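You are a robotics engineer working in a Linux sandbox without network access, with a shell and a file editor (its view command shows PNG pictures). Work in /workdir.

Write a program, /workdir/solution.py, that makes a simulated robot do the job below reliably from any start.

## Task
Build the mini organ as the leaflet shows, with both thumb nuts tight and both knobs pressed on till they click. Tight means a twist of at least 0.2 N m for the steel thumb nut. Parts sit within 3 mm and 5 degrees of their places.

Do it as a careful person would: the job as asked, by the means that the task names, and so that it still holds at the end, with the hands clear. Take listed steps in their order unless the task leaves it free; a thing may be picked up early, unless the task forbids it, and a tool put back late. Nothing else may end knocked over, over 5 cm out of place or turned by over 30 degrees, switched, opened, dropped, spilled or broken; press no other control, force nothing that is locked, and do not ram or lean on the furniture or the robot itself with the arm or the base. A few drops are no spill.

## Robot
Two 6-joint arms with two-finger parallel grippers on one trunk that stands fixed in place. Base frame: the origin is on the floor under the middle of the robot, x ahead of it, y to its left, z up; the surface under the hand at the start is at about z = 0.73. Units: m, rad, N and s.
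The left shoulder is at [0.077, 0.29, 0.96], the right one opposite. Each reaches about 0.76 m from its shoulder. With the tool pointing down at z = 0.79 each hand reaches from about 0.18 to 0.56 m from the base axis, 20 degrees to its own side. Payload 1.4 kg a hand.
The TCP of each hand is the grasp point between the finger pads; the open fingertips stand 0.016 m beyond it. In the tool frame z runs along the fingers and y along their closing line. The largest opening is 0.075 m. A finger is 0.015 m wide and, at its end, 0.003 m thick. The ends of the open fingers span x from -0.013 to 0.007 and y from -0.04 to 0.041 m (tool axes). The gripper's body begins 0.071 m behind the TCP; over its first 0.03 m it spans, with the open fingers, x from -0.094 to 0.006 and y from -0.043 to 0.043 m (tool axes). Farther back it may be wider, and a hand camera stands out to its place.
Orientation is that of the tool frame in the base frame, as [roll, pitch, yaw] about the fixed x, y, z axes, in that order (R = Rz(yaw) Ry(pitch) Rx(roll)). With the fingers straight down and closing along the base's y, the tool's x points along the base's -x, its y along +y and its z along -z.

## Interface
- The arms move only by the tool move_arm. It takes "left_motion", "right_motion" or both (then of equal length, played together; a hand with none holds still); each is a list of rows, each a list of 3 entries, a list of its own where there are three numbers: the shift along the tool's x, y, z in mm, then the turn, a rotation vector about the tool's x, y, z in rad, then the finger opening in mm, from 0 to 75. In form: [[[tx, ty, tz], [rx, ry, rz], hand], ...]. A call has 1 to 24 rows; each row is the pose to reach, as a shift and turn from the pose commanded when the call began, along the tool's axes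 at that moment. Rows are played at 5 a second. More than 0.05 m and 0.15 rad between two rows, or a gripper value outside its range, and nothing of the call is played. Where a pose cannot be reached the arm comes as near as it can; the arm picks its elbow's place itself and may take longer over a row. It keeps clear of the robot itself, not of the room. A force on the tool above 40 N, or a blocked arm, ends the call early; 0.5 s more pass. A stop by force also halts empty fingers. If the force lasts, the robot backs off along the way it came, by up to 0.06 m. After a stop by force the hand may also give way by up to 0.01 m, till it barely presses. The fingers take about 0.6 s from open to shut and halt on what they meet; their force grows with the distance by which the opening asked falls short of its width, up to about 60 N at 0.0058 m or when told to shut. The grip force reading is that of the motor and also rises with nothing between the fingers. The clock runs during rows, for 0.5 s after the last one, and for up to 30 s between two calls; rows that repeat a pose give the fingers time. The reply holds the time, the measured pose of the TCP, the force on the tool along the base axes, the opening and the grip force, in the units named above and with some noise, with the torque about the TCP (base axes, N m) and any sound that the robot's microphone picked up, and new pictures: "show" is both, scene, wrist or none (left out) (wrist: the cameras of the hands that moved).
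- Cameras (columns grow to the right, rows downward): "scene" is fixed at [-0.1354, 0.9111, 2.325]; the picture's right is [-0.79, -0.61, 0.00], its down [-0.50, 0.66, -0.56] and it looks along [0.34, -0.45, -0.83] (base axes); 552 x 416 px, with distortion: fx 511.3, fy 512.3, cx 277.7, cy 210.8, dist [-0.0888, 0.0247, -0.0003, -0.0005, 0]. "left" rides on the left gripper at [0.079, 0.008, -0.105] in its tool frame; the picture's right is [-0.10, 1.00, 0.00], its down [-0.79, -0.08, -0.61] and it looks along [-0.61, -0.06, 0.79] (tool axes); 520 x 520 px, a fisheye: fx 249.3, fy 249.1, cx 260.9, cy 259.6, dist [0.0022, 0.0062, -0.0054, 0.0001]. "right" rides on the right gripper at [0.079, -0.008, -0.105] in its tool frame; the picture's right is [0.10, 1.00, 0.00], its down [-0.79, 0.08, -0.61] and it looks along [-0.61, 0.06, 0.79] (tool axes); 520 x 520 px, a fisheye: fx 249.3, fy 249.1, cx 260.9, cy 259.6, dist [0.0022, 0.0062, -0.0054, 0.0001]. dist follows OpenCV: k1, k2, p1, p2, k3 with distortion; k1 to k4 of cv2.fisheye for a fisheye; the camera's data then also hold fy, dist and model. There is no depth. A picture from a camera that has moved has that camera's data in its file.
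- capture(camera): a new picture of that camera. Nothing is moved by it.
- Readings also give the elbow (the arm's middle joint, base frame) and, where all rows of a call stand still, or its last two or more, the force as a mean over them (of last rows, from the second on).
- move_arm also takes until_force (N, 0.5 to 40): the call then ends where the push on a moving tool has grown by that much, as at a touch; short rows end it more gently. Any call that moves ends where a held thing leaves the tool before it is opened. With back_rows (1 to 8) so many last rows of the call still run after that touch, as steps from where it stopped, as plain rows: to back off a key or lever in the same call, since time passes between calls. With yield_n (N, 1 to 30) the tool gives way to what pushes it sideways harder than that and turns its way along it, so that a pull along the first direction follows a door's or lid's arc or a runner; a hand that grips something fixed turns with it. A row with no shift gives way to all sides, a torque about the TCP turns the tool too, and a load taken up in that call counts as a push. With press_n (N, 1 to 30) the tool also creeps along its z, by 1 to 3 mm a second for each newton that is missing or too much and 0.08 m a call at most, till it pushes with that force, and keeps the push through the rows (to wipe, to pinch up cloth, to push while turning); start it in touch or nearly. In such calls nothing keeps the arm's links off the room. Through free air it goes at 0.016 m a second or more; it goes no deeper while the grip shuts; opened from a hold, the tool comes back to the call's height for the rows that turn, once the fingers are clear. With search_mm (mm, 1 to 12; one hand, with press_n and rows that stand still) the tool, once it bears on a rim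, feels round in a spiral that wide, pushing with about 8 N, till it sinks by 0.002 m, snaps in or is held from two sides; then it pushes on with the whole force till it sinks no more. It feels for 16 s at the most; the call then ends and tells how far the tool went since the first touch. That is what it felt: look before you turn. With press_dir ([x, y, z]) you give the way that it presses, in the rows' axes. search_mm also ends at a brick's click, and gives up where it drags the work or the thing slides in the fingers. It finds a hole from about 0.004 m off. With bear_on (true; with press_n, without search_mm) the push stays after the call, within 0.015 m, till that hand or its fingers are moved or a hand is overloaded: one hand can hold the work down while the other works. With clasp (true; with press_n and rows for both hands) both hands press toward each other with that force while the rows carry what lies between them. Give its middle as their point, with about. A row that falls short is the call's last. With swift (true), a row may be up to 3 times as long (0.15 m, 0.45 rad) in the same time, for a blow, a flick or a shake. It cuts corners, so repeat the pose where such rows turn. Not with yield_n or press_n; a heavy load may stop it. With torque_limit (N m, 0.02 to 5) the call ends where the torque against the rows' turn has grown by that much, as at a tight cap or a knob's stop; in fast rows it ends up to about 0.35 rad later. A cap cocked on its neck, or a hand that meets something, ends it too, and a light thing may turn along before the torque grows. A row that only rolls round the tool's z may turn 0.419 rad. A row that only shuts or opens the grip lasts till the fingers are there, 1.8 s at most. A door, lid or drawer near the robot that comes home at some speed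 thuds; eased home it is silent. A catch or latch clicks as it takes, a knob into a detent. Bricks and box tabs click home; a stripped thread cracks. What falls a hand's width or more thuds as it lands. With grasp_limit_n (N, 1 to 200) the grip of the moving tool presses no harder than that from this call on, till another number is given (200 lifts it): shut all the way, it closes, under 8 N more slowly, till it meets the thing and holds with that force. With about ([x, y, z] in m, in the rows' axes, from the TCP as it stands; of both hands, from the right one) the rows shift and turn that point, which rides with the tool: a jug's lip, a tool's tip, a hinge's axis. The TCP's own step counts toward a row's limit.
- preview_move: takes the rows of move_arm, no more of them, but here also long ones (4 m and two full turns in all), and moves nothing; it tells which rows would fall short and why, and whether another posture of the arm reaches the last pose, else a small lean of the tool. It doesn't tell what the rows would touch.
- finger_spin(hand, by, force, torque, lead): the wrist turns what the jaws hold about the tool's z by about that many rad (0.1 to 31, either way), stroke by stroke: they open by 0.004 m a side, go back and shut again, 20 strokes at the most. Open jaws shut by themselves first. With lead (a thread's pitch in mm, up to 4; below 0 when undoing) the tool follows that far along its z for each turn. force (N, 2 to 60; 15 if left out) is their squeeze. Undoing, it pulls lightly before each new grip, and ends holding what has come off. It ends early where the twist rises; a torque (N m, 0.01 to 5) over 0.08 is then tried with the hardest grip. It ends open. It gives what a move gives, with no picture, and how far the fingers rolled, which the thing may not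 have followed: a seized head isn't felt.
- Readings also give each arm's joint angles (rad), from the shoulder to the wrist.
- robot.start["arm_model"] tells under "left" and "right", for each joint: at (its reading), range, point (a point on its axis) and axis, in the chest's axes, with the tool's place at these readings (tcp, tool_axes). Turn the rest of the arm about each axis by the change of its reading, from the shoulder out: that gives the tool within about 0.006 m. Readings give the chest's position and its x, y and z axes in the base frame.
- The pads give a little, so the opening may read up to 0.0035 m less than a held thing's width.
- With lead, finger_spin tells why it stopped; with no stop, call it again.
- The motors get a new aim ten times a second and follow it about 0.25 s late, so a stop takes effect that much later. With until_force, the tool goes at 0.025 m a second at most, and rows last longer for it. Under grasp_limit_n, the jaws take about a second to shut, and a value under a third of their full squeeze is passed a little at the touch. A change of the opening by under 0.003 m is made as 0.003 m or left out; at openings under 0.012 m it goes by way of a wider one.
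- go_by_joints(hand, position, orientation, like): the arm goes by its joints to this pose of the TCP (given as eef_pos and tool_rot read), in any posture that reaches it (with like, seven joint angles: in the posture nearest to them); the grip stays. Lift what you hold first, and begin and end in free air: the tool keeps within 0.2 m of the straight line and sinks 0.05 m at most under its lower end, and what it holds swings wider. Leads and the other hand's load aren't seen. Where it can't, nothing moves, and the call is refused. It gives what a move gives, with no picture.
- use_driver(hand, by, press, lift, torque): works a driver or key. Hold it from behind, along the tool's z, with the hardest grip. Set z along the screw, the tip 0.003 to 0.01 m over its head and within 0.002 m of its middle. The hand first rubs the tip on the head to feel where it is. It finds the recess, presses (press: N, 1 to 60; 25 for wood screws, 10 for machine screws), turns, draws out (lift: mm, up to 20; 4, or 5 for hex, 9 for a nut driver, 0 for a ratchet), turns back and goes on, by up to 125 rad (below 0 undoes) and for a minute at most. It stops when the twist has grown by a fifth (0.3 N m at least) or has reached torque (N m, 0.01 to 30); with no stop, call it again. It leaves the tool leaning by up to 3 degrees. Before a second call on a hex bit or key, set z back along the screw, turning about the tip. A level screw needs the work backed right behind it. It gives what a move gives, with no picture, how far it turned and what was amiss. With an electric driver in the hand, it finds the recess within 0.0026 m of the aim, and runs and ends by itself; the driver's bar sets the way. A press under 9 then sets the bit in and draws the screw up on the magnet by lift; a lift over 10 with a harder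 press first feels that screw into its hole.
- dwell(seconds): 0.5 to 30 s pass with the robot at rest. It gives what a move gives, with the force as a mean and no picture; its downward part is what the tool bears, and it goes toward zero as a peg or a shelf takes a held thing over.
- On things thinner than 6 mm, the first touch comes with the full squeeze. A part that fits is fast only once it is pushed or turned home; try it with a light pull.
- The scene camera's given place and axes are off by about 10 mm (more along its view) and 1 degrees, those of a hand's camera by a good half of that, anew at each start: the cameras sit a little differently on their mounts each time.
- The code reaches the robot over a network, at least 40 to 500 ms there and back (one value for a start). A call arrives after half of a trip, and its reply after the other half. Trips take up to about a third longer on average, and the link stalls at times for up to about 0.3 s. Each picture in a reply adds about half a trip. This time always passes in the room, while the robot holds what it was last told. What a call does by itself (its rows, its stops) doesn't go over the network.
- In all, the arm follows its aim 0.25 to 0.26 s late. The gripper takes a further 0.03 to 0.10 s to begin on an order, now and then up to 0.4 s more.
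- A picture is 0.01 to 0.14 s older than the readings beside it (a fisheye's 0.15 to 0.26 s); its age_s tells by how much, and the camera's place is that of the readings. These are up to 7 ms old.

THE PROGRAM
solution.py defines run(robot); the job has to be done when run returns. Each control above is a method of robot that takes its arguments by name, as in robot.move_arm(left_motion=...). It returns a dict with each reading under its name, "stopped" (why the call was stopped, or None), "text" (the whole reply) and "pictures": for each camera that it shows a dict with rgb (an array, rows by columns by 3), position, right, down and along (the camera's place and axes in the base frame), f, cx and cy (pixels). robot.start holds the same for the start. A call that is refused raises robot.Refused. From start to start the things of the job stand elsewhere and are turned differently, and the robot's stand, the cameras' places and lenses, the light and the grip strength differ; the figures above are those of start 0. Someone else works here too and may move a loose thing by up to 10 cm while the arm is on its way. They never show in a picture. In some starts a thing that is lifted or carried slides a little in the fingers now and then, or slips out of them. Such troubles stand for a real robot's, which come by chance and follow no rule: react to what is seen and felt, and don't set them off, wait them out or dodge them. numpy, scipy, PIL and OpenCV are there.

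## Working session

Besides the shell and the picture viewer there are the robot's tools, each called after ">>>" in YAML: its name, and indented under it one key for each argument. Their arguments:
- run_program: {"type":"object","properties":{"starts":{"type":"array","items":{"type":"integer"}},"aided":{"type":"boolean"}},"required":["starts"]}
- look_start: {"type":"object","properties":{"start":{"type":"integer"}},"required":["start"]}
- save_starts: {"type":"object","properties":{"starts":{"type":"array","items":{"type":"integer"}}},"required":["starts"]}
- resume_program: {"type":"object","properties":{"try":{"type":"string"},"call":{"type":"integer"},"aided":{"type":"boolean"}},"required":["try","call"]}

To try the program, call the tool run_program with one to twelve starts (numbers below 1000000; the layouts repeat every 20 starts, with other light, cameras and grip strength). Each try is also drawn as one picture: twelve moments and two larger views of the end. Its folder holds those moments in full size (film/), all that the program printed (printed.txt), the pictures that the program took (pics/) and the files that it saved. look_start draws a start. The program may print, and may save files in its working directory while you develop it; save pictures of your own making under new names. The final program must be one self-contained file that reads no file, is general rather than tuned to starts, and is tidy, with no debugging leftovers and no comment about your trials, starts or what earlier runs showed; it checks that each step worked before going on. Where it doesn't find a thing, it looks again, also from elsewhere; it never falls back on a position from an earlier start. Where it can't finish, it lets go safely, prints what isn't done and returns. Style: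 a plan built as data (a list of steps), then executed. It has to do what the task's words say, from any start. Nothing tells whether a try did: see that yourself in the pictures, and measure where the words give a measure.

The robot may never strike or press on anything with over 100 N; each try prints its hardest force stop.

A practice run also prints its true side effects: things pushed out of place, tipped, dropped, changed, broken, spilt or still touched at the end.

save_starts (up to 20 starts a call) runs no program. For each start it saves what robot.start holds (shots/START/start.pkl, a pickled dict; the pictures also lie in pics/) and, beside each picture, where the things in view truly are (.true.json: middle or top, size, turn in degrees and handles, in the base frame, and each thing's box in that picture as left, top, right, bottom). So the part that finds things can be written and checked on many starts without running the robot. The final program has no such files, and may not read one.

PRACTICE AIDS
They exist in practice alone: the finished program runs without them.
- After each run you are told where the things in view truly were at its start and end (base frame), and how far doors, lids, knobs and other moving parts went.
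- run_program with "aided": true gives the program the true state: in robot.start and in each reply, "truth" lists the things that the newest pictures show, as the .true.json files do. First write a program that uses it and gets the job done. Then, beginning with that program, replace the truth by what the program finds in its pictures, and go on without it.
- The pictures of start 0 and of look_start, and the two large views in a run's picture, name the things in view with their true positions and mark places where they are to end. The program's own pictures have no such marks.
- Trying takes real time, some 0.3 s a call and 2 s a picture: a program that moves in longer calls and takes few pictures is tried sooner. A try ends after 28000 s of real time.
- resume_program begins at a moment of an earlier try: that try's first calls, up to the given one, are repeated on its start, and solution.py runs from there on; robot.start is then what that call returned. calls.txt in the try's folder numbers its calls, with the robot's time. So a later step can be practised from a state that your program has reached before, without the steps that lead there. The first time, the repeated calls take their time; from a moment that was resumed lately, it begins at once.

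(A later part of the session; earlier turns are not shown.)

```bash
cd /workdir; cat src/50_scene.py src/60_motion.py src/80_worker.py
```

```text
# ---------------------------------------------------------------- the scene

class Mat:
    """The outline of the mat, gathered from all pictures."""

    CELL = 4.

    def __init__(self):
        self.cells = np.dstack(np.meshgrid(np.arange(0, 900, self.CELL), np.arange(-800, 800, self.CELL), MAT_TOP))
        self.votes = np.zeros(self.cells.shape[:2])
        self.frame, self.half = shift(z=MAT_TOP), np.full(2, 1000.)

    def add(self, view, camera):
        points = apply(inverse(camera), self.cells)
        pixels = view.project(points)
        vote = view.read(view.chances['mat'], pixels) - view.read(view.chances['table'] + 0.2 * view.chances['pale'], pixels)
        steepness = (camera[2, 3] - MAT_TOP) / np.linalg.norm(points, axis=2)
        self.votes += (vote - 0.1) * view.holds(pixels) * (steepness - 0.45).clip(0) / (points ** 2).sum(2)
        solid = cv2.morphologyEx((self.votes > 0).astype(np.uint8), cv2.MORPH_OPEN, np.ones((3, 3), np.uint8))
        count, labels, stats, _ = cv2.connectedComponentsWithStats(solid)
        large = 1 + np.flatnonzero(stats[1:, cv2.CC_STAT_AREA] > 400)
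        if len(large):
            middle, size, angle = cv2.minAreaRect(self.cells[np.isin(labels, large), :2].astype(np.float32))
            self.frame, self.half = flat(*middle, MAT_TOP, angle * DEG), np.array(size) / 2

    def inside(self, points):
        """How far the points lie inside the outline."""
        return (self.half - abs(apply(inverse(self.frame), points)[..., :2])).min(-1)

    def floor(self, points):
        return MAT_TOP - MAT_THICKNESS * (self.inside(points) < -2)

    def outward(self, point):
        """The direction from the point to the nearest edge."""
        local = apply(inverse(self.frame), point)[:2]
        axis = np.argmin(self.half - abs(local))
        return self.frame[:3, axis] * np.sign(local[axis])


class Scene:
    """The things that have been found, kept up to date from the pictures."""

    FLAT = spread((4, 4, 0.3), (0.3, 0.3, 4))

    def __init__(self, belief):
        self.belief, self.mat, self.things = belief, Mat(), []
        self.last_loss = None

    @property
    def case(self):
        return next((thing for thing in self.things if thing.kind == 'case'), None)

    def loose(self, kind=None):
        return [thing for thing in self.things if not thing.parent and thing.kind != 'case' and kind in (None, thing.kind)]

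    def missing(self):
        """The patches of the kinds of which fewer have been found than the job has."""
        found = Counter(thing.kind for thing in self.things)
        return [patch for patch in PATCHES[1:] if sum(found[kind] - PARTS[kind] for kind in patch.kinds) < 0]

    def forget(self, thing):
        self.last_loss = thing.pose[:2, 3]
        self.things.remove(thing)
        self.belief.dismiss(thing)

    def restings(self, kind, frame, roll):
        """The ways in which a thing may lie near a level frame, rolled about its length: (pose, its deviations)."""
        shape, place = SHAPES[kind], frame[:3, 3]
        along = np.eye(3)[0 if kind.endswith('key') else 1]
        inside = 99 if kind == 'case' else self.mat.inside(place)
        edge = np.cross(UP, self.mat.outward(place))

        def lowered(axes, floor):
            middle = axes @ shape.middle
            return pose((place[0] - middle[0], place[1] - middle[1], floor - (shape.corners @ axes[2]).min()), axes)

        for flip in (0,) if kind in ('case', 'strip', 'board', *ROUND) else (0, np.pi):
            axes = frame[:3, :3] @ rot(flip * UP) @ rot(along * roll * DEG)
            if inside > -6:
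                yield lowered(axes, MAT_TOP), self.FLAT
            for angle in np.array([0, 5, 25, 45] if inside < 8 else []) * DEG:
                tipped = lowered(rot(edge * angle) @ axes, MAT_TOP - MAT_THICKNESS)
                points = apply(tipped, shape.points)
                overlap = self.mat.inside(points[points[:, 2] < MAT_TOP]).max()
                if angle == 0 and overlap < 6:
                    yield tipped, self.FLAT
                elif angle > 0 and abs(overlap) < 4 + 3 / angle and kind in ROUND:
                    yield tipped, spread(3, (10, 10, 1))
                elif angle > 0 and abs(overlap) < 4 + 3 / angle and abs(tipped[2, :3] @ along) < 0.2:
                    yield tipped, spread(3, 3 + 6 * along)


Sighting = namedtuple('Sighting', 'score kind resting deviations match')


class Look:
    """All that is learnt from one picture."""

    NOISE = spread(0.2, 0.1)

    def __init__(self, scene, hand, picture):
        self.scene, self.belief, self.hand, self.view = scene, scene.belief, hand, View(picture, hand.balance)
        self.fingers = finger_shape(round(hand.gap), hand.side)
        self.matches = {}

    def covers(self, but):
        back = inverse(self.hand.camera)
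        return [(self.fingers, inverse(self.hand.mount))] + [
            (thing.shape, back @ thing.pose) for thing in self.scene.things if thing is not but]

    def match(self, shape, frame, sway, deviations, covers):
        link = carrier(inverse(frame)) @ (sway - self.hand.camera_sway())
        doubt = link @ self.belief.doubt @ link.T + np.diag(deviations ** 2)
        return Match(self.view, shape, inverse(self.hand.camera) @ frame, doubt, covers).fit(), link

    def follow_fingers(self):
        match, link = self.match(self.fingers, self.hand.pose, self.hand.sway(), spread(0.5, 0.5), [])
        if match.edges > 0.45 and match.paint > 0.75 and match.clear > 0.6:
            self.belief.learn(link, match, spread(0.7, 0.7))
            self.hand.finger_views += 1

    @staticmethod
    def believable(kind, match):
        edges, paint = {'black key': (0.35, 0.55), 'case': (0.45, 0.5), 'nut': (0.55, 0.35)}.get(kind, (0.5, 0.5))
        return match.visible and match.edges > edges and match.paint > paint and match.surprise < 5

    def follow(self, thing, slips=(spread((5, 5, 0.3), (0.3, 0.3, 4)),)):
        """Looks for a thing where it is expected, then as if it had slipped. None if it is out of sight."""
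        covers = self.covers(thing)
        for slip in (np.zeros(6), *slips):
            match, link = self.match(thing.shape, thing.pose, thing.sway(), np.hypot(slip, self.NOISE), covers)
            if not slip.any() and (not match.visible or match.shown < 0.3):
                return None
            self.matches.setdefault(thing, match)
            if self.believable(thing.kind, match) and (match.shown > 0.45 or not slip.any()):
                self.belief.loosen(thing, 3 * slip)
                self.belief.learn(link, match, self.NOISE)
                self.matches[thing] = match
                return True
        return False

    def follow_all(self, within=420):
        """Follows the case and the loose things, and forgets those that are plainly gone."""
        eye = self.hand.camera[:3, 3]
        if self.scene.case:
            self.follow(self.scene.case)
        for thing in self.scene.things:
            if thing.parent is self.hand and thing.kind != 'case':
                self.follow(thing, (spread(2.5, 3), spread(5, 8)))
        for thing in sorted(self.scene.loose(), key=lambda thing: length(thing.pose[:3, 3] - eye)):
            sight = eye - thing.pose[:3, 3]
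            if length(sight) < within and unit(sight)[2] > 0.5:
                found = self.follow(thing)
                if found:
                    self.reconsider(thing)
                elif found is False and self.matches[thing].shown > 0.8 and self.matches[thing].detail > 0.6 * thing.best_view:
                    self.scene.forget(thing)

    def sighting(self, kind, resting, deviations, covers):
        """How well a thing that lies so explains the picture, or None if it is not convincing."""
        match = self.match(SHAPES[kind], resting, 0, deviations, covers)[0]
        if not self.believable(kind, match) or match.clear < 0.6:
            return None
        on_mat = kind == 'case' or self.scene.mat.inside(resting[:3, 3]) > 0
        if not on_mat and kind.endswith('key') and match.ends < 0.35:
            return None
        score = match.score - 0.07 * lean(resting)
        return Sighting(score, kind, resting, deviations, match) if score > (1.28 if on_mat and kind == 'black key' else 1.45) else None

    def identify(self, kinds, frames, but=None):
        """The best of all kinds and ways to lie at the frames, if there is one."""
        covers, found = self.covers(but), []
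        for roll in (0, 90, -90) if kinds[0].endswith('key') else (0,):
            found += filter(None, (self.sighting(kind, resting, deviations, covers)
                                   for kind in kinds for frame in frames for resting, deviations in self.scene.restings(kind, frame, roll)
                                   if roll or unit(self.hand.camera[:3, 3] - resting[:3, 3]) @ resting[:3, 2] > 0.4))
            if any(sighting.score > 1.65 and lean(sighting.resting) < 1 for sighting in found):
                break
        return max(found, key=lambda sighting: sighting.score, default=None)

    def unexplained(self):
        """A mask of the pixels that show neither the fingers nor a thing already found."""
        mask = np.zeros(self.view.grey.shape, np.float32)
        cv2.circle(mask, (round(self.view.lens['cx']), round(self.view.lens['cy'])), PICTURE_RIM, 1, -1)
        for shape, frame in self.covers(None):
            points = apply(frame, shape.points)
            pixels = self.view.project(points).round().astype(np.int32)
            for number in np.unique(shape.owner[points[:, 2] > 0]):
                outline = cv2.convexHull(pixels[(shape.owner == number) & (points[:, 2] > 0)])
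                cv2.fillConvexPoly(mask, outline, 0)
        return cv2.erode(mask, np.ones((3, 3), np.uint8))

    def patches(self, patch):
        """Level frames at which a patch of a paint lies, the likeliest first."""
        free = self.unexplained()
        _, paint, heights, xs, ys, margin, ground = patch
        cell, size = 2., 400
        corner = self.hand.camera[:2, 3] + 80 * self.hand.camera[:2, 2] - cell * size / 2
        cells = np.dstack(np.meshgrid(*(corner[:, None] + cell * np.arange(size)), MAT_TOP)).astype(np.float32)
        tables = [cv2.resize(self.view.project(apply(inverse(self.hand.camera), cells[2::5, 2::5] + height * UP)), (size, size))
                  for height in heights]
        seen = np.min([self.view.read(free, pixels) for pixels in tables], axis=0)
        seen *= unit(self.hand.camera[:3, 3] - cells)[..., 2] > 0.55
        painted = np.min([self.view.read(self.view.chances[paint], pixels) for pixels in tables], axis=0) * seen
        half = np.array([np.ptp(xs), np.ptp(ys)]) / 2
        stride = int(np.clip(half.min() / 8, 1, 4))
        spots = np.argwhere(cv2.blur(painted, (int(half.min()) * 2 - 3,) * 2)[::stride, ::stride] > 0.25) * stride
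        spots = spots[self.scene.mat.inside(cells[tuple(spots.T)]) > -110].reshape(-1, 2)
        if not len(spots):
            return
        filled = np.array(list(itertools.product(*(np.linspace(-h, h, int(np.clip(h / 5, 3, 14))) for h in half))))
        rim = np.array([p for p in itertools.product(*(np.linspace(-h, h, int(np.clip(h / 8, 3, 10))) for h in half + margin))
                        if (abs(np.array(p)) > half + margin - 0.1).sum() == 1])
        yaws = np.arange(0, np.pi, max(5 * DEG, 8 / half.max()))
        ends = abs(rim[:, half.argmax()]) > half.max()

        def mean_at(image, points, yaw):
            steps = np.round(points @ rot(yaw * UP)[:2, :2].T / cell).astype(int) @ (1, size)
            return image.take(steps[:, None] + spots @ (size, 1), mode='clip').mean(0)

        guessed = painted + 0.3 * (1 - seen)
        scores = np.array([mean_at(guessed, filled, yaw) - 0.8 * mean_at(painted, rim[~ends], yaw)
                           - 0.2 * mean_at(painted, rim[ends], yaw) for yaw in yaws])
        yaws, scores, places = yaws[scores.argmax(0)], scores.max(0), cells[tuple(spots.T)]
        for _ in range(25):
            best = scores.argmax()
            if scores[best] < (0.3 if paint == 'green' else 0.45):
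                return
            frame = flat(*places[best], yaws[best])
            around = self.view.project(apply(inverse(self.hand.camera) @ frame, np.c_[rim, np.full(len(rim), heights[-1])]))[None]
            open_to_view = self.view.read(free, around)
            if (self.view.read(self.view.chances['ground'], around) * open_to_view).sum() >= ground * open_to_view.sum():
                yield frame
            scores[(abs(apply(inverse(frame), places)[:, :2]) < half + margin + 3).all(1)] = 0

    def gaps_in_border(self):
        """The middles and lengths of the stretches where something unknown hides the table next to the mat."""
        mat, free = self.scene.mat, self.unexplained()
        for side in range(4):
            edge = mat.frame @ turn(z=side * np.pi / 2) @ shift(y=mat.half[1 - side % 2])
            along = np.arange(-mat.half[side % 2] - 8, mat.half[side % 2] + 9, 2.)
            points = apply(edge, np.outer(along, (1, 0, 0)) + (0, 5, -2))
            pixels = self.view.project(apply(inverse(self.hand.camera), points))[None]
            seen = (self.view.read(free, pixels)[0] > 0.5) & (unit(self.hand.camera[:3, 3] - points)[:, 2] > 0.6)
            hidden = seen & (self.view.read(self.view.chances['grey'], pixels)[0] > 0.4)
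            for first, last in np.flatnonzero(np.diff(np.r_[0, hidden, 0])).reshape(-1, 2):
                yield edge @ shift(along[first:last].mean()), 2. * (last - first)

    def discover(self, patches):
        """Adds the things that the picture shows and that are not yet known."""
        for patch in patches:
            for frame in self.patches(patch):
                self.consider(patch.kinds, [frame])
        for frame, extent in list(self.gaps_in_border()):
            for patch in patches:
                if patch.paint in ('pale', 'black') and abs(extent - np.ptp(patch.xs) - 12) < 0.3 * np.ptp(patch.xs) + 11:
                    self.consider(patch.kinds, [frame @ shift(y=out) for out in (3, 12, 21)])

    def discover_case(self):
        for frame in itertools.islice(self.patches(PATCHES[0]), 1):
            frames = [frame @ turn(z=yaw * DEG) @ shift(-np.mean(PATCHES[0].xs)) for yaw in range(0, 360, 15)]
            self.consider(('case',), frames)

    def consider(self, kinds, frames):
        sighting = self.identify(kinds, frames)
        if sighting and sighting.match.shown > (0.5 if kinds == ('case',) else 0.7) and self.has_room(sighting):
            self.adopt(sighting)

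    def has_room(self, sighting):
        points = apply(self.hand.camera @ sighting.match.pose, SHAPES[sighting.kind].points)
        return all((thing.shape.bounds.distance(apply(inverse(thing.pose), points)) < 0.5).mean() < 0.2 for thing in self.scene.things)

    def adopt(self, sighting):
        free = np.where(sighting.deviations > spread(1, 1), spread(100, 30), sighting.deviations)
        thing = Thing(self.belief, sighting.kind, sighting.resting, free)
        self.scene.things.append(thing)
        self.belief.learn(carrier(inverse(thing.pose)) @ (thing.sway() - self.hand.camera_sway()), sighting.match, self.NOISE)
        self.matches[thing] = sighting.match
        thing.best_view = sighting.match.detail

    def reconsider(self, thing):
        """Decides anew what a thing is and which way round it lies, if this is the best view of it so far."""
        match = self.matches[thing]
        if match.detail > 1.15 * thing.best_view and match.shown > 0.85:
            thing.best_view = match.detail
            level = flat(*apply(thing.pose, thing.shape.middle)[:2], MAT_TOP, heading(thing.pose))
            sighting = self.identify(next(patch.kinds for patch in PATCHES if thing.kind in patch.kinds), [level], thing)
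            if sighting and (sighting.kind != thing.kind or length(offset(thing.pose, sighting.resting)[3:]) > 1):
                self.scene.forget(thing)
                self.adopt(sighting)


# ---------------------------------------------------------------- moving an arm

FINGER_TIP, WIDE_OPEN = 16., 75.
TRAVEL_HEIGHT = MAT_TOP + 115
CHEST_FRONT, CHEST_TOP = 150., 840.


class Stuck(Exception):
    """Something that was tried has not worked."""


class Arm(Hand):
    """A hand that can be moved. Goals are true poses of the tool; commands are what the robot is told."""

    FRICTION = np.array([2.2, 5.5, 3.5, 3.5, 3.5, 3.5]) / 1000
    MOST_ROWS, SETTLING_ROWS = 24, 2

    def __init__(self, robot, belief, name):
        super().__init__(belief, robot.start, name)
        self.robot, self.reply = robot, robot.start
        self.command, self.opening = self.reading, WIDE_OPEN
        self.pull = np.zeros(6)

    def strain(self, tools):
        """How awkward each of a stack of tool poses is; endless where it cannot be taken."""
        tools = np.reshape(tools, (-1, 4, 4))
        joints = self.chain.solve(tools) - self.errors[self.ZERO]
        spare = np.minimum(joints - self.chain.limits[:, 0], self.chain.limits[:, 1] - joints).min(1) - 0.04
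        bent = joints[:, 2] - 0.58
        eyes = tools[:, :3] @ self.mount[:, 3]
        off_chest = np.hypot((eyes[:, 0] - CHEST_FRONT).clip(0), (eyes[:, 2] - CHEST_TOP).clip(0)) - 36
        ahead = tools[:, 0, 3] - CHEST_FRONT - 20 - 60 * abs(tools[:, 0, 1]) - 100 * tools[:, 0, 0].clip(0)
        own_side = tools[:, 1, 3] * self.side + 220
        margins = np.array([spare / 0.15, bent / 0.4, off_chest / 25, ahead / 25, own_side / 100])
        return np.where((margins > 0).all(0), 3 * ((1 - margins).clip(0) ** 2).sum(0), np.inf)

    def reading_for(self, tool):
        reading = tool @ inverse(self.pose) @ self.reading
        for _ in range(4):
            reading = reading @ inverse(self.corrected(reading, self.chain.solve(reading)[0])) @ tool
        return reading

    def take_reply(self, reply):
        self.reply = reply
        self.take_readings(reply)
        if reply['stopped'] or 'as far as' in reply['text']:
            self.command, self.pull = self.reading, np.zeros(6)
            return False
        return True

    def play(self, commands, **options):
        """Sends one call of rows, and tells whether it ran to its end."""
        steps = [offset(self.command, command) for command in commands]
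        before = self.chain.solve([self.command, self.reading])
        rows = [[step[:3].tolist(), step[3:].tolist(), float(self.opening)] for step in steps]
        reply = self.robot.move_arm(**{self.name + '_motion': rows}, **options)
        self.command = pose(commands[-1][:3, 3], rot(rotvec(commands[-1])))
        whole = self.take_reply(reply)
        told, moved = self.chain.solve([self.command, self.reading]) - before
        self.pull = np.where(abs(moved) > 0.001, np.sign(moved), (self.pull + (told - moved) / self.FRICTION).clip(-1, 1))
        return whole

    def legs(self, start, end, pace):
        """Eased rows from one command to another, in pieces that fit into a call."""
        first, last = self.chain.solve([start, end])
        wrist = apply(inverse(self.chain.tool), self.chain.centre)
        errors = [offset(self.chain.forward(joints)[0], frame) for joints, frame in ((first, start), (last, end))]

        def between(share):
            frame = nudged(self.chain.forward(first + share * (last - first))[0], errors[0] + share * (errors[1] - errors[0]))
            straight = start + share * (end - start)
            return shift(*apply(straight - frame, wrist)[:2], (straight - frame)[2, 3]) @ frame

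        swing = 8 * max(length(offset(between(n / 8), between((n + 1) / 8))[3:]) for n in range(8))
        needed = np.pi / 2 * max(length((end - start)[:3, 3]) / pace, swing / 0.14)
        count = max(needed, min(2 + 3.5 * np.sqrt(needed), 10))
        pieces = int(np.ceil(count / (self.MOST_ROWS - self.SETTLING_ROWS)))
        eased = (1 - np.cos(np.linspace(0, np.pi, int(np.ceil(count / pieces)) + 1)[1:])) / 2
        return [[between((piece + share) / pieces) for share in eased] for piece in range(pieces)]

    def follow(self, commands, pace=40., **options):
        """Goes through the commands, coming to rest at each."""
        rows = []
        for start, end in zip([self.command] + commands, commands):
            for leg in self.legs(start, end, pace):
                if len(rows + leg) > self.MOST_ROWS - self.SETTLING_ROWS:
                    if not self.play(rows):
                        return False
                    rows = []
                rows += leg
        return self.play(rows + rows[-1:] * (self.SETTLING_ROWS if 'show' in options else 1), **options)

    def go(self, *tools, **options):
        return self.follow([self.reading_for(tool) for tool in tools], **options)

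    def travel(self, tool, **options):
        """Goes to a pose by way of the free air over the table."""
        far = length((tool - self.pose)[:2, 3]) > 25 or length(offset(self.pose, tool)[3:]) > 0.2
        above = [shift(z=TRAVEL_HEIGHT - end[2, 3]) @ end for end in (self.pose, tool) if far and end[2, 3] < TRAVEL_HEIGHT - 8]
        return self.go(*above, tool, **options)

    def steer(self, tool, **options):
        """Goes to a nearby pose closely, making up for how far each joint trails its command."""
        told, now, wanted = self.chain.solve([self.command, self.reading, self.reading_for(tool)])
        change = wanted - now
        slack = self.FRICTION * (np.sign(change) - self.pull) * (abs(change) / 0.001).clip(0, 1)
        return self.follow([self.chain.forward(told + change + slack)[0]], **options)

    def set_fingers(self, opening, **options):
        self.opening = opening
        return self.play([self.command] * 2, **options)

    def picture(self):
        """The picture that came with the last move, or else a new one."""
        pictures, self.reply = self.reply.get('pictures') or {}, dict(self.reply, pictures=None)
        return pictures.get(self.name) or self.robot.capture(camera=self.name)['pictures'][self.name]

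    def viewpoint(self, place, yaw):
        """A pose from which the camera looks down on a place, as nearly along the yaw as is easy."""
        options = list(itertools.product(range(-80, 241, 40), range(0, 41, 10), range(-90, 91, 30)))
        tools = np.array([flat(*place[:2], MAT_TOP + 140 + pitch, yaw + aside * DEG) @ shift(-back) @ pointing(0, pitch * DEG)
                          for back, pitch, aside in options])
        costs = self.strain(tools) + abs(np.array(options)) @ (1 / 100, 1 / 60, 1 / 60)
        return tools[costs.argmin()] if np.isfinite(costs.min()) else None

    def park(self):
        rest = shift(270, self.side * 400, MAT_TOP + 200) @ pointing(self.side * 0.3, 0.15)
        if length((rest - self.pose)[:3, 3]) > 30:
            self.travel(rest)


# ---------------------------------------------------------------- looking around

class Watcher:
    """Both arms, and what they know about the scene."""

    # Places to look at on each side, from the case as it is first found: ahead, outward, and the outward yaw.
    SURVEY = [(-60, 40, -20), (-110, 130, -70), (-100, 250, 0), (-90, 390, 50), (70, 390, 10), (70, 250, -30)]

    def __init__(self, robot):
        self.belief = Belief()
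        self.scene = Scene(self.belief)
        self.arms = [Arm(robot, self.belief, name) for name in ('left', 'right')]
        self.middle = None

    def look(self, arm, search=False):
        look = Look(self.scene, arm, arm.picture())
        if arm.finger_views < 6:
            look.follow_fingers()
        look.follow_all()
        if not self.scene.case:
            look.discover_case()
        if search and self.scene.case:
            self.scene.mat.add(look.view, arm.camera)
            look.discover(PATCHES[1:])
        return look

    def give_way_to(self, arm):
        for other in self.arms:
            if other is not arm:
                other.park()

    def look_at(self, arm, place, yaw, search=True):
        tool = arm.viewpoint(place, yaw)
        if tool is not None:
            self.give_way_to(arm)
            arm.opening = WIDE_OPEN
            arm.travel(tool, show='wrist')
            self.look(arm, search)

    def survey(self):
        for y, x in itertools.product((30, 180, -150), (420, 520, 320)):
            if not self.scene.case:
                self.look_at(self.arms[y < 0], (x, y), 0, search=False)
        if not self.scene.case:
            raise Stuck('the case is not to be seen')
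        self.middle = self.scene.case.pose[:2, 3]
        for arm in self.arms:
            for ahead, outward, yaw in self.SURVEY:
                self.look_at(arm, self.middle + (ahead, outward * arm.side), yaw * DEG * arm.side)
```

```bash
cd /workdir; cat src/70_grasps.py; cat dev/build.sh dev/rec.py dev/core.py dev/ed.py dev/t4.py dev/t7.py dev/x1.py
```

```text
# ---------------------------------------------------------------- choosing grasps and places

# A grasp has the tool's pose in the thing's frame, the width that it spans, its cost, and how the thing
# has to lean when it is put down.
Grasp = namedtuple('Grasp', 'tool width cost rest')
Move = namedtuple('Move', 'cost thing arm grasp taken place seat')
HOVER = 70.


def holds(kind):
    """Where a thing may be taken: the fingertips' place, the width there, the tool's yaw and roll, and a cost."""
    if kind in WHITE_KEYS:
        left, right = TAIL_CUTS[kind]
        middle, width = (right - left) / 2, 22.3 - left - right
        return ([((x, middle, z), width, 0, 0, cost) for x, z, cost in ((22, 6, 0), (22, 9.5, 0.15), (-10, 5, 0.4), (52, 5, 0.9))]
                + [((-48, 0, 5), 22.3, 0, 0, 0.9)]
                + [((x, 0, 8), 16, 0, roll, 1) for x in (-45, 0) for roll in (90, -90)])
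    return {
        'black key': [((x, 0, z), 10.3, 0, 0, cost) for x, z, cost in ((0, 17.5, 0), (-25, 17.5, 0.5), (33, 6, 0.9))],
        'strip': [((0, y, 1.2), 13.8, 90, 0, abs(y) / 80) for y in (0, 25, -25, 50, -50)],
        'board': [((0, 0, 7), 23.8, 0, 0, 0), ((0, 0, 6), 13.6, 90, 0, 0.1)],
        'cover': [((0, y, z), 58.5, 90, 0, abs(y) / 70 + z / 30) for y in (0, 23.5, -23.5, 50, -50, 80, -80) for z in (2.5, 5.2)],
        'nut': [((0, 0, 4.5), 24, yaw, 0, 0) for yaw in range(0, 180, 30)],
        'knob': [((0, 0, 4.5), 21.5, yaw, 0, 0) for yaw in range(0, 180, 30)],
        'case': [((-89, 0, 15), 6, 90, 0, 0), ((-10, 106.1, 23), 23.2, 0, 0, 0), ((-10, -106.1, 23), 23.2, 0, 0, 0)],
    }[kind]


@lru_cache(maxsize=None)
def grasps(kind):
    found = []
    for (tips, width, yaw, roll, cost), flip, pitch in itertools.product(holds(kind), (0, 180), range(-20, 51, 10)):
        tool = shift(*tips) @ turn(x=roll * DEG) @ pointing((yaw + flip) * DEG, pitch * DEG) @ shift(z=-FINGER_TIP)
        rest = turn(x=-0.4 * roll * DEG)
        rest = shift(z=-apply(rest, SHAPES[kind].corners)[:, 2].min()) @ rest
        raised = shift(z=0 if roll else 5 * abs(np.sin(pitch * DEG)))
        found.append(Grasp(raised @ tool, width, cost + abs(pitch - (0 if kind in ROUND else 4)) / (25 if kind in ROUND else 70), rest))
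    return found


def askew(grasp, yaw, roll):
    """The tool's pose for taking a thing at a slant, which the closing fingers then straighten."""
    tips = shift(*apply(grasp.tool, (0, 0, FINGER_TIP)))
    return tips @ turn(z=yaw * DEG) @ turn(*np.cross(grasp.tool[:3, 1], UP) * roll * DEG) @ inverse(tips) @ grasp.tool


class Planner:
    """Finds the arm and the grasp that take a thing to its seat, or to a spot from which that can be done."""

    SLANTS = [(yaw, roll) for yaw in (0, 18, -18, 36, -36) for roll in (0, 15, -15)]
    DETOUR = 2.

    def __init__(self, scene, arms):
        self.scene, self.arms = scene, arms

    def room(self, tool, gap, bodies):
        """How far the gripper stays from some bodies, each a kind and a pose; up to 12 mm."""
        gripper, least = gripper_shape(round(gap)), 12.
        for kind, frame in bodies:
            shape, between = OBSTACLES[kind], inverse(frame) @ tool
            if length(between[:3, 3] - shape.middle) < shape.radius + 170:
                points = apply(between, gripper.points)
                points = points[shape.bounds.distance(points) < 12]
                if len(points):
                    least = min(least, shape.distance(points).min(), gripper.distance(apply(inverse(between), shape.points)).min())
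        corners = apply(tool, gripper.corners)
        return least if (corners[:, 2] > self.scene.mat.floor(corners)).all() else -1.

    def others(self, thing):
        return [(other.kind, other.pose) for other in self.scene.things if other is not thing]

    def opening(self, thing, frame, tool, width):
        """The opening that leaves the fingers most room around a thing at a pose, and that room."""
        bodies, best = self.others(thing) + [(thing.kind, frame)], (width + 6, -9.)
        for gap in sorted({min(WIDE_OPEN, width + extra) for extra in (26, 18, 12, 7)}, reverse=True):
            if best[1] < (gap - width) / 2:
                best = max(best, (gap, self.room(frame @ tool, gap, bodies)), key=lambda option: option[1])
        return best

    def drop(self, thing, seat, grasp):
        """How far over its seat the thing has to be let go for want of room; endless if it cannot be."""
        for height in (0., 3., 6.8) if thing.kind in WHITE_KEYS else (0.,):
            if self.room(self.scene.case.pose @ shift(z=height) @ seat @ grasp.tool, grasp.width + 4, self.others(thing)) > 0:
                return height
        return np.inf

    @staticmethod
    def strain(arm, tools):
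        high = tools.copy()
        high[..., 2, 3] = TRAVEL_HEIGHT
        return np.maximum(arm.strain(tools), 0.3 * arm.strain(high)).reshape(tools.shape[:-2])

    def pickups(self, thing, slants, choice=None):
        """All ways to take the thing up, as moves that lead nowhere yet."""
        options = [(grasp, askew(grasp, *slant), length(slant) / 12) for grasp in choice or grasps(thing.kind) for slant in slants]
        tools = thing.pose @ np.array([option[1] for option in options])
        strains = np.array([self.strain(arm, tools) for arm in self.arms]) + [option[2] for option in options]
        strains[:, tools[:, 2, 2] > -0.55] = np.inf
        moves = []
        for number in np.argsort(strains.min(0) + [option[0].cost for option in options])[:70]:
            grasp, taken, _ = options[number]
            room = self.opening(thing, thing.pose, taken, grasp.width)[1] if np.isfinite(strains[:, number]).any() else 0
            if room > 1:
                moves += [Move(strain + grasp.cost + max(0, 4 / room - 0.8), thing, arm, grasp, taken, None, None)
                          for arm, strain in zip(self.arms, strains[:, number]) if np.isfinite(strain)]
        return moves

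    def seatings(self, thing, seat):
        """All ways to set the thing on its seat, as moves that start nowhere yet."""
        turns = 12 if thing.kind in ROUND else 2 if thing.kind in ('strip', 'board') else 1
        seats = np.array([seat @ turn(z=2 * np.pi * number / turns) for number in range(turns)])
        tools = (self.scene.case.pose @ seats)[:, None] @ np.array([grasp.tool for grasp in grasps(thing.kind)])
        moves = []
        for arm in self.arms:
            for grasp, strains in zip(grasps(thing.kind), self.strain(arm, tools).T):
                for number in np.argsort(strains)[:min(4, np.isfinite(strains).sum() * (lean(grasp.rest) < 0.1))]:
                    cost = 1.5 * strains[number] + 2 * grasp.cost + self.drop(thing, seats[number], grasp) / 10
                    if np.isfinite(cost):
                        moves.append(Move(cost, thing, arm, grasp, None, None, seats[number]))
                        break
        return moves

    def spots(self, thing, reserved):
        """The free places on the mat for a thing, and a cost for how tight each is."""
        mat, shape = self.scene.mat, thing.shape
        free = ((mat.inside(mat.cells) > -4) & (mat.cells[..., 0] > CHEST_FRONT + 25)).astype(np.uint8)
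        for corners in [apply(frame, SHAPES[kind].corners) for kind, frame in self.others(thing)] + reserved:
            cv2.fillConvexPoly(free, cv2.convexHull(np.round((corners - mat.cells[0, 0])[:, :2] / mat.CELL).astype(np.int32)), 0)
        clear = cv2.distanceTransform(free, cv2.DIST_L2, 3) * mat.CELL
        outline = np.array(list(itertools.product(*(np.linspace(low, high, int(2 + (high - low) / 18))
                                                    for low, high in zip(shape.low[:2], shape.high[:2])), [0])))
        stride = 6 if thing.kind in ROUND else 3
        cells = np.argwhere(clear[::stride, ::stride] > 14) * stride
        frames, costs = [], []
        for yaw in np.arange(0, 1 if thing.kind in ROUND else 360, 15) * DEG + heading(mat.frame):
            steps = np.round(apply(turn(z=yaw), outline)[:, :2] / mat.CELL).astype(int) @ (1, clear.shape[1])
            gaps = clear.take(steps[:, None] + cells @ (clear.shape[1], 1), mode='clip').min(0)
            kept = (gaps > 13) & ((gaps < 26) | (cells % 6 == 0).all(1))
            frames += [flat(*mat.cells[row, column], yaw) for row, column in cells[kept]]
            costs += list((36 - gaps[kept]).clip(0) / 12)
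        return np.reshape(frames, (-1, 4, 4)), np.array(costs)

    def cheapest_at(self, moves, frames):
        """For each frame, the least cost of one of the moves with the thing lying there, and that move's number."""
        best = []
        for arm, facing in itertools.product(self.arms, (True, False)):
            alike = [n for n, move in enumerate(moves) if move.arm is arm and (move.grasp.tool[:2, 1].sum() > 0) == facing]
            best += sorted(alike, key=lambda n: moves[n].cost)[:8]
        costs = np.array([moves[n].cost + self.strain(moves[n].arm, frames @ moves[n].grasp.rest @ moves[n].grasp.tool) for n in best])
        return costs.min(0), np.array(best)[costs.argmin(0)]

    def plan(self, thing, seat, reserved=(), beat=np.inf):
        """The best next move for a thing, or None. Without a seat it is only put out of the reserved areas."""
        pickups = self.pickups(thing, self.SLANTS[:1])
        if min((move.cost for move in pickups), default=9) > 2.5:
            pickups += self.pickups(thing, self.SLANTS[1:])
        seatings = [] if seat is None else self.seatings(thing, seat)
        moves = [pickup._replace(cost=pickup.cost + seating.cost, seat=seating.seat) for pickup in pickups for seating in seatings
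                 if pickup.arm is seating.arm and pickup.grasp is seating.grasp]
        least = min((move.cost for move in pickups), default=np.inf) + min((move.cost for move in seatings), default=0)
        if least + self.DETOUR < min([move.cost for move in moves] + [beat]) and (seatings or seat is None):
            frames, costs = self.spots(thing, list(reserved))
            if len(frames):
                first, numbers = self.cheapest_at(pickups, frames)
                handy = seatings or [Move(grasp.cost, thing, arm, grasp, None, None, None) for arm in self.arms for grasp in grasps(thing.kind)]
                costs += first + self.cheapest_at(handy, frames)[0].clip(0, 12) + self.DETOUR
                costs += sum(np.linalg.norm((frames - end.pose)[:, :2, 3], axis=1) for end in (thing, self.scene.case)) / 1500
                moves.append(pickups[numbers[costs.argmin()]]._replace(cost=costs.min(), place=frames[costs.argmin()]))
        return min((move for move in moves if move.cost < beat), key=lambda move: move.cost, default=None)


#!/bin/bash
# usage: build.sh [experiment file]
cd /workdir
if [ -z "$1" ]; then cat src/[0-9]*.py | grep -v '^ *note(' > solution.py; else cat src/[0-9]*.py dev/rec.py dev/$1 > solution.py; fi
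python -m py_compile solution.py && rm -rf __pycache__ && wc -l solution.py

# ================= development recorder
import os as _os, pickle as _pk, time as _time, traceback as _tb
np.set_printoptions(precision=1, suppress=True, linewidth=200)
cv2.setNumThreads(1)
try:
    import ctypes as _ct
        for _n in ('scipy_openblas_set_num_threads64_', 'scipy_openblas_set_num_threads', 'openblas_set_num_threads'):
            if hasattr(_ct.CDLL(_l), _n): getattr(_ct.CDLL(_l), _n)(1)
except Exception: pass
class Rec:
    me = None
    def __init__(s, robot):
        s.r, s.start, s.Refused, s.n, s.t, s.picn = robot, robot.start, robot.Refused, 0, robot.start.get('t', 0), {'left': 0, 'right': 0}
        s.f = open('rec.pkl', 'wb'); s.txt = open('notes.txt', 'w'); Rec.me = s; s.put('start', {}, robot.start)
    def put(s, name, kw, d):
        d = dict(d); pics = d.get('pictures') or {}
        for k in pics: s.picn[k] = s.n
        d['pictures'] = {k: dict(v, rgb=cv2.imencode('.png', v['rgb'])[1]) for k, v in pics.items()}
        s.t = d.get('t', s.t); _pk.dump(('call', s.n, name, kw, d), s.f); s.f.flush()
        if d.get('stopped') or 'as far as' in d.get('text', ''): note('STOP', name, d.get('stopped'), d['text'][:200].replace('\n', ' | '))
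        for line in d.get('text', '').split('\n'):
            if 'sound' in line or 'click' in line or 'thud' in line: note('SOUND', line[:150])
    def __getattr__(s, name):
        if name.startswith('__'): raise AttributeError(name)
        def call(**kw):
            d = getattr(s.r, name)(**kw); s.n += 1; s.put(name, kw, d); return d
        return call
def note(*a):
    if Rec.me: print('%3d %5.0f' % (Rec.me.n, Rec.me.t), *a, file=Rec.me.txt, flush=True)
    else: print(*a)
class _P(_pk.Pickler):
    def persistent_id(s, o):
        if o is Rec.me and o is not None: return ('robot',)
        if isinstance(o, type) and globals().get(o.__name__) is o: return ('cls', o.__name__)
def unsnap(path, robot):
    class U(_pk.Unpickler):
        def persistent_load(s, p): return robot if p[0] == 'robot' else globals()[p[1]]
    return U(open(path, 'rb')).load()
def snap(w, extra=None):
    with open('snap_%04d.pkl' % Rec.me.n, 'wb') as f: _P(f).dump((w, extra))
_look = Watcher.look
def _look2(self, arm, *a, **k):
    t0 = _time.process_time(); before = list(self.scene.things); look = _look(self, arm, *a, **k)
    ms = [dict(kind=t.kind, parent=getattr(t.parent, 'kind', t.parent and 'hand'), ok=look.believable(t.kind, m), pose=m.pose, step=m.step, uv=m.search_lines()[0] if len(m.index) else [], hits=getattr(m, 'hits', []),
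               sc=[m.edges, m.paint, m.clear, m.holes, m.shown, m.surprise]) for t, m in look.matches.items()]
    if before != self.scene.things: note('things +', [t.kind for t in self.scene.things if t not in before], '-', [t.kind for t in before if t not in self.scene.things])
    if Rec.me: _pk.dump(('look', Rec.me.picn[arm.name], arm.name, ms, dict(camera=arm.camera, tool=arm.pose, gap=arm.gap, errors=arm.errors.copy(), things=[(t.kind, t.pose, getattr(t.parent, 'kind', t.parent and 'hand')) for t in self.scene.things], cpu=_time.process_time() - t0)), Rec.me.f)
    return look
Watcher.look = _look2
START = int((_os.getcwd().split('start') + ['0'])[1].split('_')[0] or 0)
def run(robot):
    r = Rec(robot)
    try: experiment(r)
    except Exception: note(_tb.format_exc()); print(_tb.format_exc()[-400:])
    note('end cpu', _time.process_time()); r.f.close(); print('calls', r.n, 't', r.t, 'cpu %.0f' % _time.process_time())
import os
os.environ.setdefault('OPENBLAS_NUM_THREADS','1')
import glob,time,sys,pickle
for _f in sorted(glob.glob('/workdir/src/[0-9]*.py')): exec(compile(open(_f).read(),_f,'exec'))
from lg import load,pic,show
from mont import mont
import cam
np.set_printoptions(precision=2,suppress=True,linewidth=200)
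def draw(picture,matches,sc=2,crop=(0,360),xc=(0,520),label='',gamma=.75):
    im=cv2.resize(np.ascontiguousarray((255*(picture['rgb'][...,::-1]/255.)**gamma).astype(np.uint8)),None,fx=sc,fy=sc,interpolation=cv2.INTER_CUBIC)
    for m in matches:
        if not len(m.index): continue
        uv=m.search_lines()[0]; hits=getattr(m,'hits',np.zeros(len(uv)))
        for q,hh in zip(uv,hits):
            cv2.circle(im,tuple(np.round(((q+.5)*sc-.5)*8).astype(int)),7,(0,255,0) if hh>.5 else (255,0,255),-1,cv2.LINE_AA,3)
    im=np.ascontiguousarray(im[int(crop[0]*sc):int(crop[1]*sc),int(xc[0]*sc):int(xc[1]*sc)][::-1,::-1]); cv2.putText(im,label,(3,14),0,.5,(0,255,255),1)
    return im
PC=dict(mat=(60,110,60),table=(120,190,220),brown=(30,60,110),orange=(0,140,255),felt=(160,60,200),red=(0,0,255),green=(0,255,0),blue=(255,120,0),white=(255,255,255),steel=(255,255,0),black=(90,0,90))
def classes(v,crop=(0,360)):
    im=sum(v.chances[k][...,None]*np.array(c) for k,c in PC.items()).clip(0,255).astype(np.uint8)
    return np.ascontiguousarray(im[crop[0]:crop[1]][::-1,::-1])
def records(run):
    f=open(glob.glob('/workdir/runs/%s/rec.pkl'%run)[0],'rb');out=[]
    while True:
        try: out.append(pickle.load(f))
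        except Exception: return out
def undo(d): return dict(d,pictures={k:dict(v,rgb=cv2.imdecode(v['rgb'],1)) for k,v in d['pictures'].items()})
class Replay:
    class Refused(Exception): pass
    def __init__(s,run,n=0):
        s.calls=[r for r in records(run) if r[0]=='call'];s.start=undo(s.calls[0][4]);s.n=n
    def __getattr__(s,name):
        def call(**kw):
            s.n+=1;return undo(s.calls[s.n][4])
        return call
def note(*a): print(*a)
def topmap(sc,s=None,k=2.):
    im=np.full((int(620/k),int(1150/k),3),255,np.uint8);o=sc.case.pose[:3,3] if sc.case else np.array([400,0,0])
    P=lambda p:np.round(np.c_[(575-p[:,1]+o[1])/k,(320-p[:,0]+o[0])/k]).astype(np.int32)
    cv2.polylines(im,[P(apply(sc.mat.frame,[(a*sc.mat.half[0],b*sc.mat.half[1],0) for a,b in((1,1),(1,-1),(-1,-1),(-1,1))]))],True,(0,120,0))
    for t in sc.things:
        for so in t.shape.solids:
            col={'white':(180,180,180),'hole':(0,0,255),None:(100,100,100),'grey':(255,255,0),'black':(0,0,0)}.get(so.paint) or PC[so.paint]
            cv2.fillConvexPoly(im,cv2.convexHull(P(apply(t.pose,so.corners))),col)
        if lean(t.pose)>.06: cv2.putText(im,'%d'%(lean(t.pose)/DEG),tuple(P(t.pose[None,:3,3])[0].tolist()),0,.4,(255,0,255))
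    for c in (aligned_truth(sc,s) if s is not None else []): cv2.circle(im,tuple(P(c['f'][None,:3,3])[0].tolist()),3,(255,0,0),1)
    cv2.putText(im,str(s),(4,14),0,.5,(0,0,0));return im
def aligned_truth(sc,s):
    T=cam.truth(s%20)
    for t in T: t['f']=flat(*np.array(t['centre'])*1000,(t['yaw']+90)*DEG)
    c=[t for t in T if 'case' in t['name']][0];A=flat(*sc.case.pose[:2,3],769,heading(sc.case.pose))@inverse(c['f'])
    for t in T: t['f']=A@t['f']
    return T
def sub(f,a,b,n=1):
    import glob
    f=glob.glob('/workdir/src/%s*.py'%f)[0] if '/' not in f else f
    s=open(f).read(); assert s.count(a)==n,(f,a,s.count(a)); open(f,'w').write(s.replace(a,b))
def between(f,a,b,new):
    import glob
    f=glob.glob('/workdir/src/%s*.py'%f)[0] if '/' not in f else f
    s=open(f).read(); assert s.count(a)==1,(f,a,s.count(a)); i=s.index(a); j=s.index(b,i+1) if b else len(s); open(f,'w').write(s[:i]+new+s[j:])
from core import *
def istrue(sc,s,t):
    T=aligned_truth(sc,s);c=apply(t.pose,(t.shape.low+t.shape.high)/2);d=[length(c-x['f'][:3,3]) for x in T];j=int(np.argmin(d))
    if d[j]>14 or t.kind in ROUND: return None
    dy=wrapped(heading(t.pose)-heading(T[j]['f']))/DEG
    if t.kind in('strip','board'): dy=(dy+90)%180-90
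    return j,d[j],dy,T[j]['tilt']
def replay(run,s,verbose):
    R=Replay(run);w=Watcher(R);sc=w.scene;t0=time.time();ims=[]
    for c in R.calls[1:]:
        d=undo(c[4]);a=w.arms['right_motion' in c[3]];a.take_reply(d)
        if not d['pictures']: continue
        before=list(sc.things);k=w.look(a,bool(sc.case))
        for t in sc.things:
            if t not in before and verbose and t in k.matches:
                m=k.matches[t];tr=istrue(sc,s,t)
                if verbose(t,tr):
                    u,v=k.view.project(apply(m.pose,(t.shape.low+t.shape.high)/2));r=28 if t.kind in ROUND else 70;u=np.clip(u,r,520-r);v=np.clip(v,r,520-r)
                    im=draw(k.view.lens,[m],sc=75/r,crop=(v-r,v+r),xc=(u-r,u+r),label='%d.%d %s t%d'%(s,c[1],t.kind[:4],lean(t.pose)/DEG))
                    cv2.putText(im,'%d %d %d %d %d'%(m.edges*100,m.paint*100,m.clear*100,m.holes*100,length(m.eye)),(1,145),0,.4,(0,255,255));ims.append(im)
    txt='';used=set();T=aligned_truth(sc,s)
    for t in sc.things:
        tr=istrue(sc,s,t)
        if tr:
            used.add(tr[0])
            if tr[1]>8 or abs(tr[2])>4 or abs(lean(t.pose)/DEG-tr[3])>5: txt+=' [%s off %.1f yaw %.0f tilt %.0f/%d]'%(t.kind,tr[1],tr[2],lean(t.pose)/DEG,tr[3])
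        elif t.kind not in('cover',*ROUND): txt+=' (%s %d %d t%d)'%(t.kind[:5],*t.pose[:2,3],lean(t.pose)/DEG)
    print(s,''.join(str(sum(t.kind==k for t in sc.things)) for k in SHAPES),'%.0fs'%(time.time()-t0),txt,'miss',[(T[j]['name'][6:11],T[j]['centre'][:2],T[j]['tilt']) for j in range(len(T)) if j not in used],'mat',sc.mat.half.round(),flush=True)
    return topmap(sc,s,2.5),ims
def job(run): return replay(run,int(run.split('start')[1]),V)
if __name__=='__main__':
    import multiprocessing as mp
    cv2.setNumThreads(1)
    V=eval('lambda t,tr:'+sys.argv[1]);runs=[os.path.basename(r) for p in sys.argv[2:] for r in sorted(glob.glob('/workdir/runs/'+p))]
    res=mp.Pool(2).map(job,runs,1);mont([r[0] for r in res],4,'v/b.png');ims=[i for r in res for i in r[1]]
    if ims: mont(ims[:84],12,'v/a.png')
from t4 import *
import multiprocessing as mp
cv2.setNumThreads(1)
def job(run):
    R=Replay(run);w=Watcher(R)
    for c in R.calls[1:]:
        d=undo(c[4]);a=w.arms['right_motion' in c[3]];a.take_reply(d)
        if d['pictures']: w.look(a,True)
    for a in w.arms: a.robot=a.reply=None
    pickle.dump(w,open('w/%s.pkl'%run.split('start')[1],'wb'));print(run,''.join(str(sum(t.kind==k for t in w.scene.things)) for k in SHAPES),round(heading(w.scene.case.pose)/DEG,1))
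os.makedirs('w',exist_ok=True)
mp.Pool(2).map(job,[os.path.basename(r) for r in sorted(glob.glob('/workdir/runs/008*'))],1)
def experiment(r):
    w = Watcher(r); w.survey(); snap(w)
    print('\n'*2100, ''.join(str(sum(t.kind == k for t in w.scene.things)) for k in SHAPES))
```

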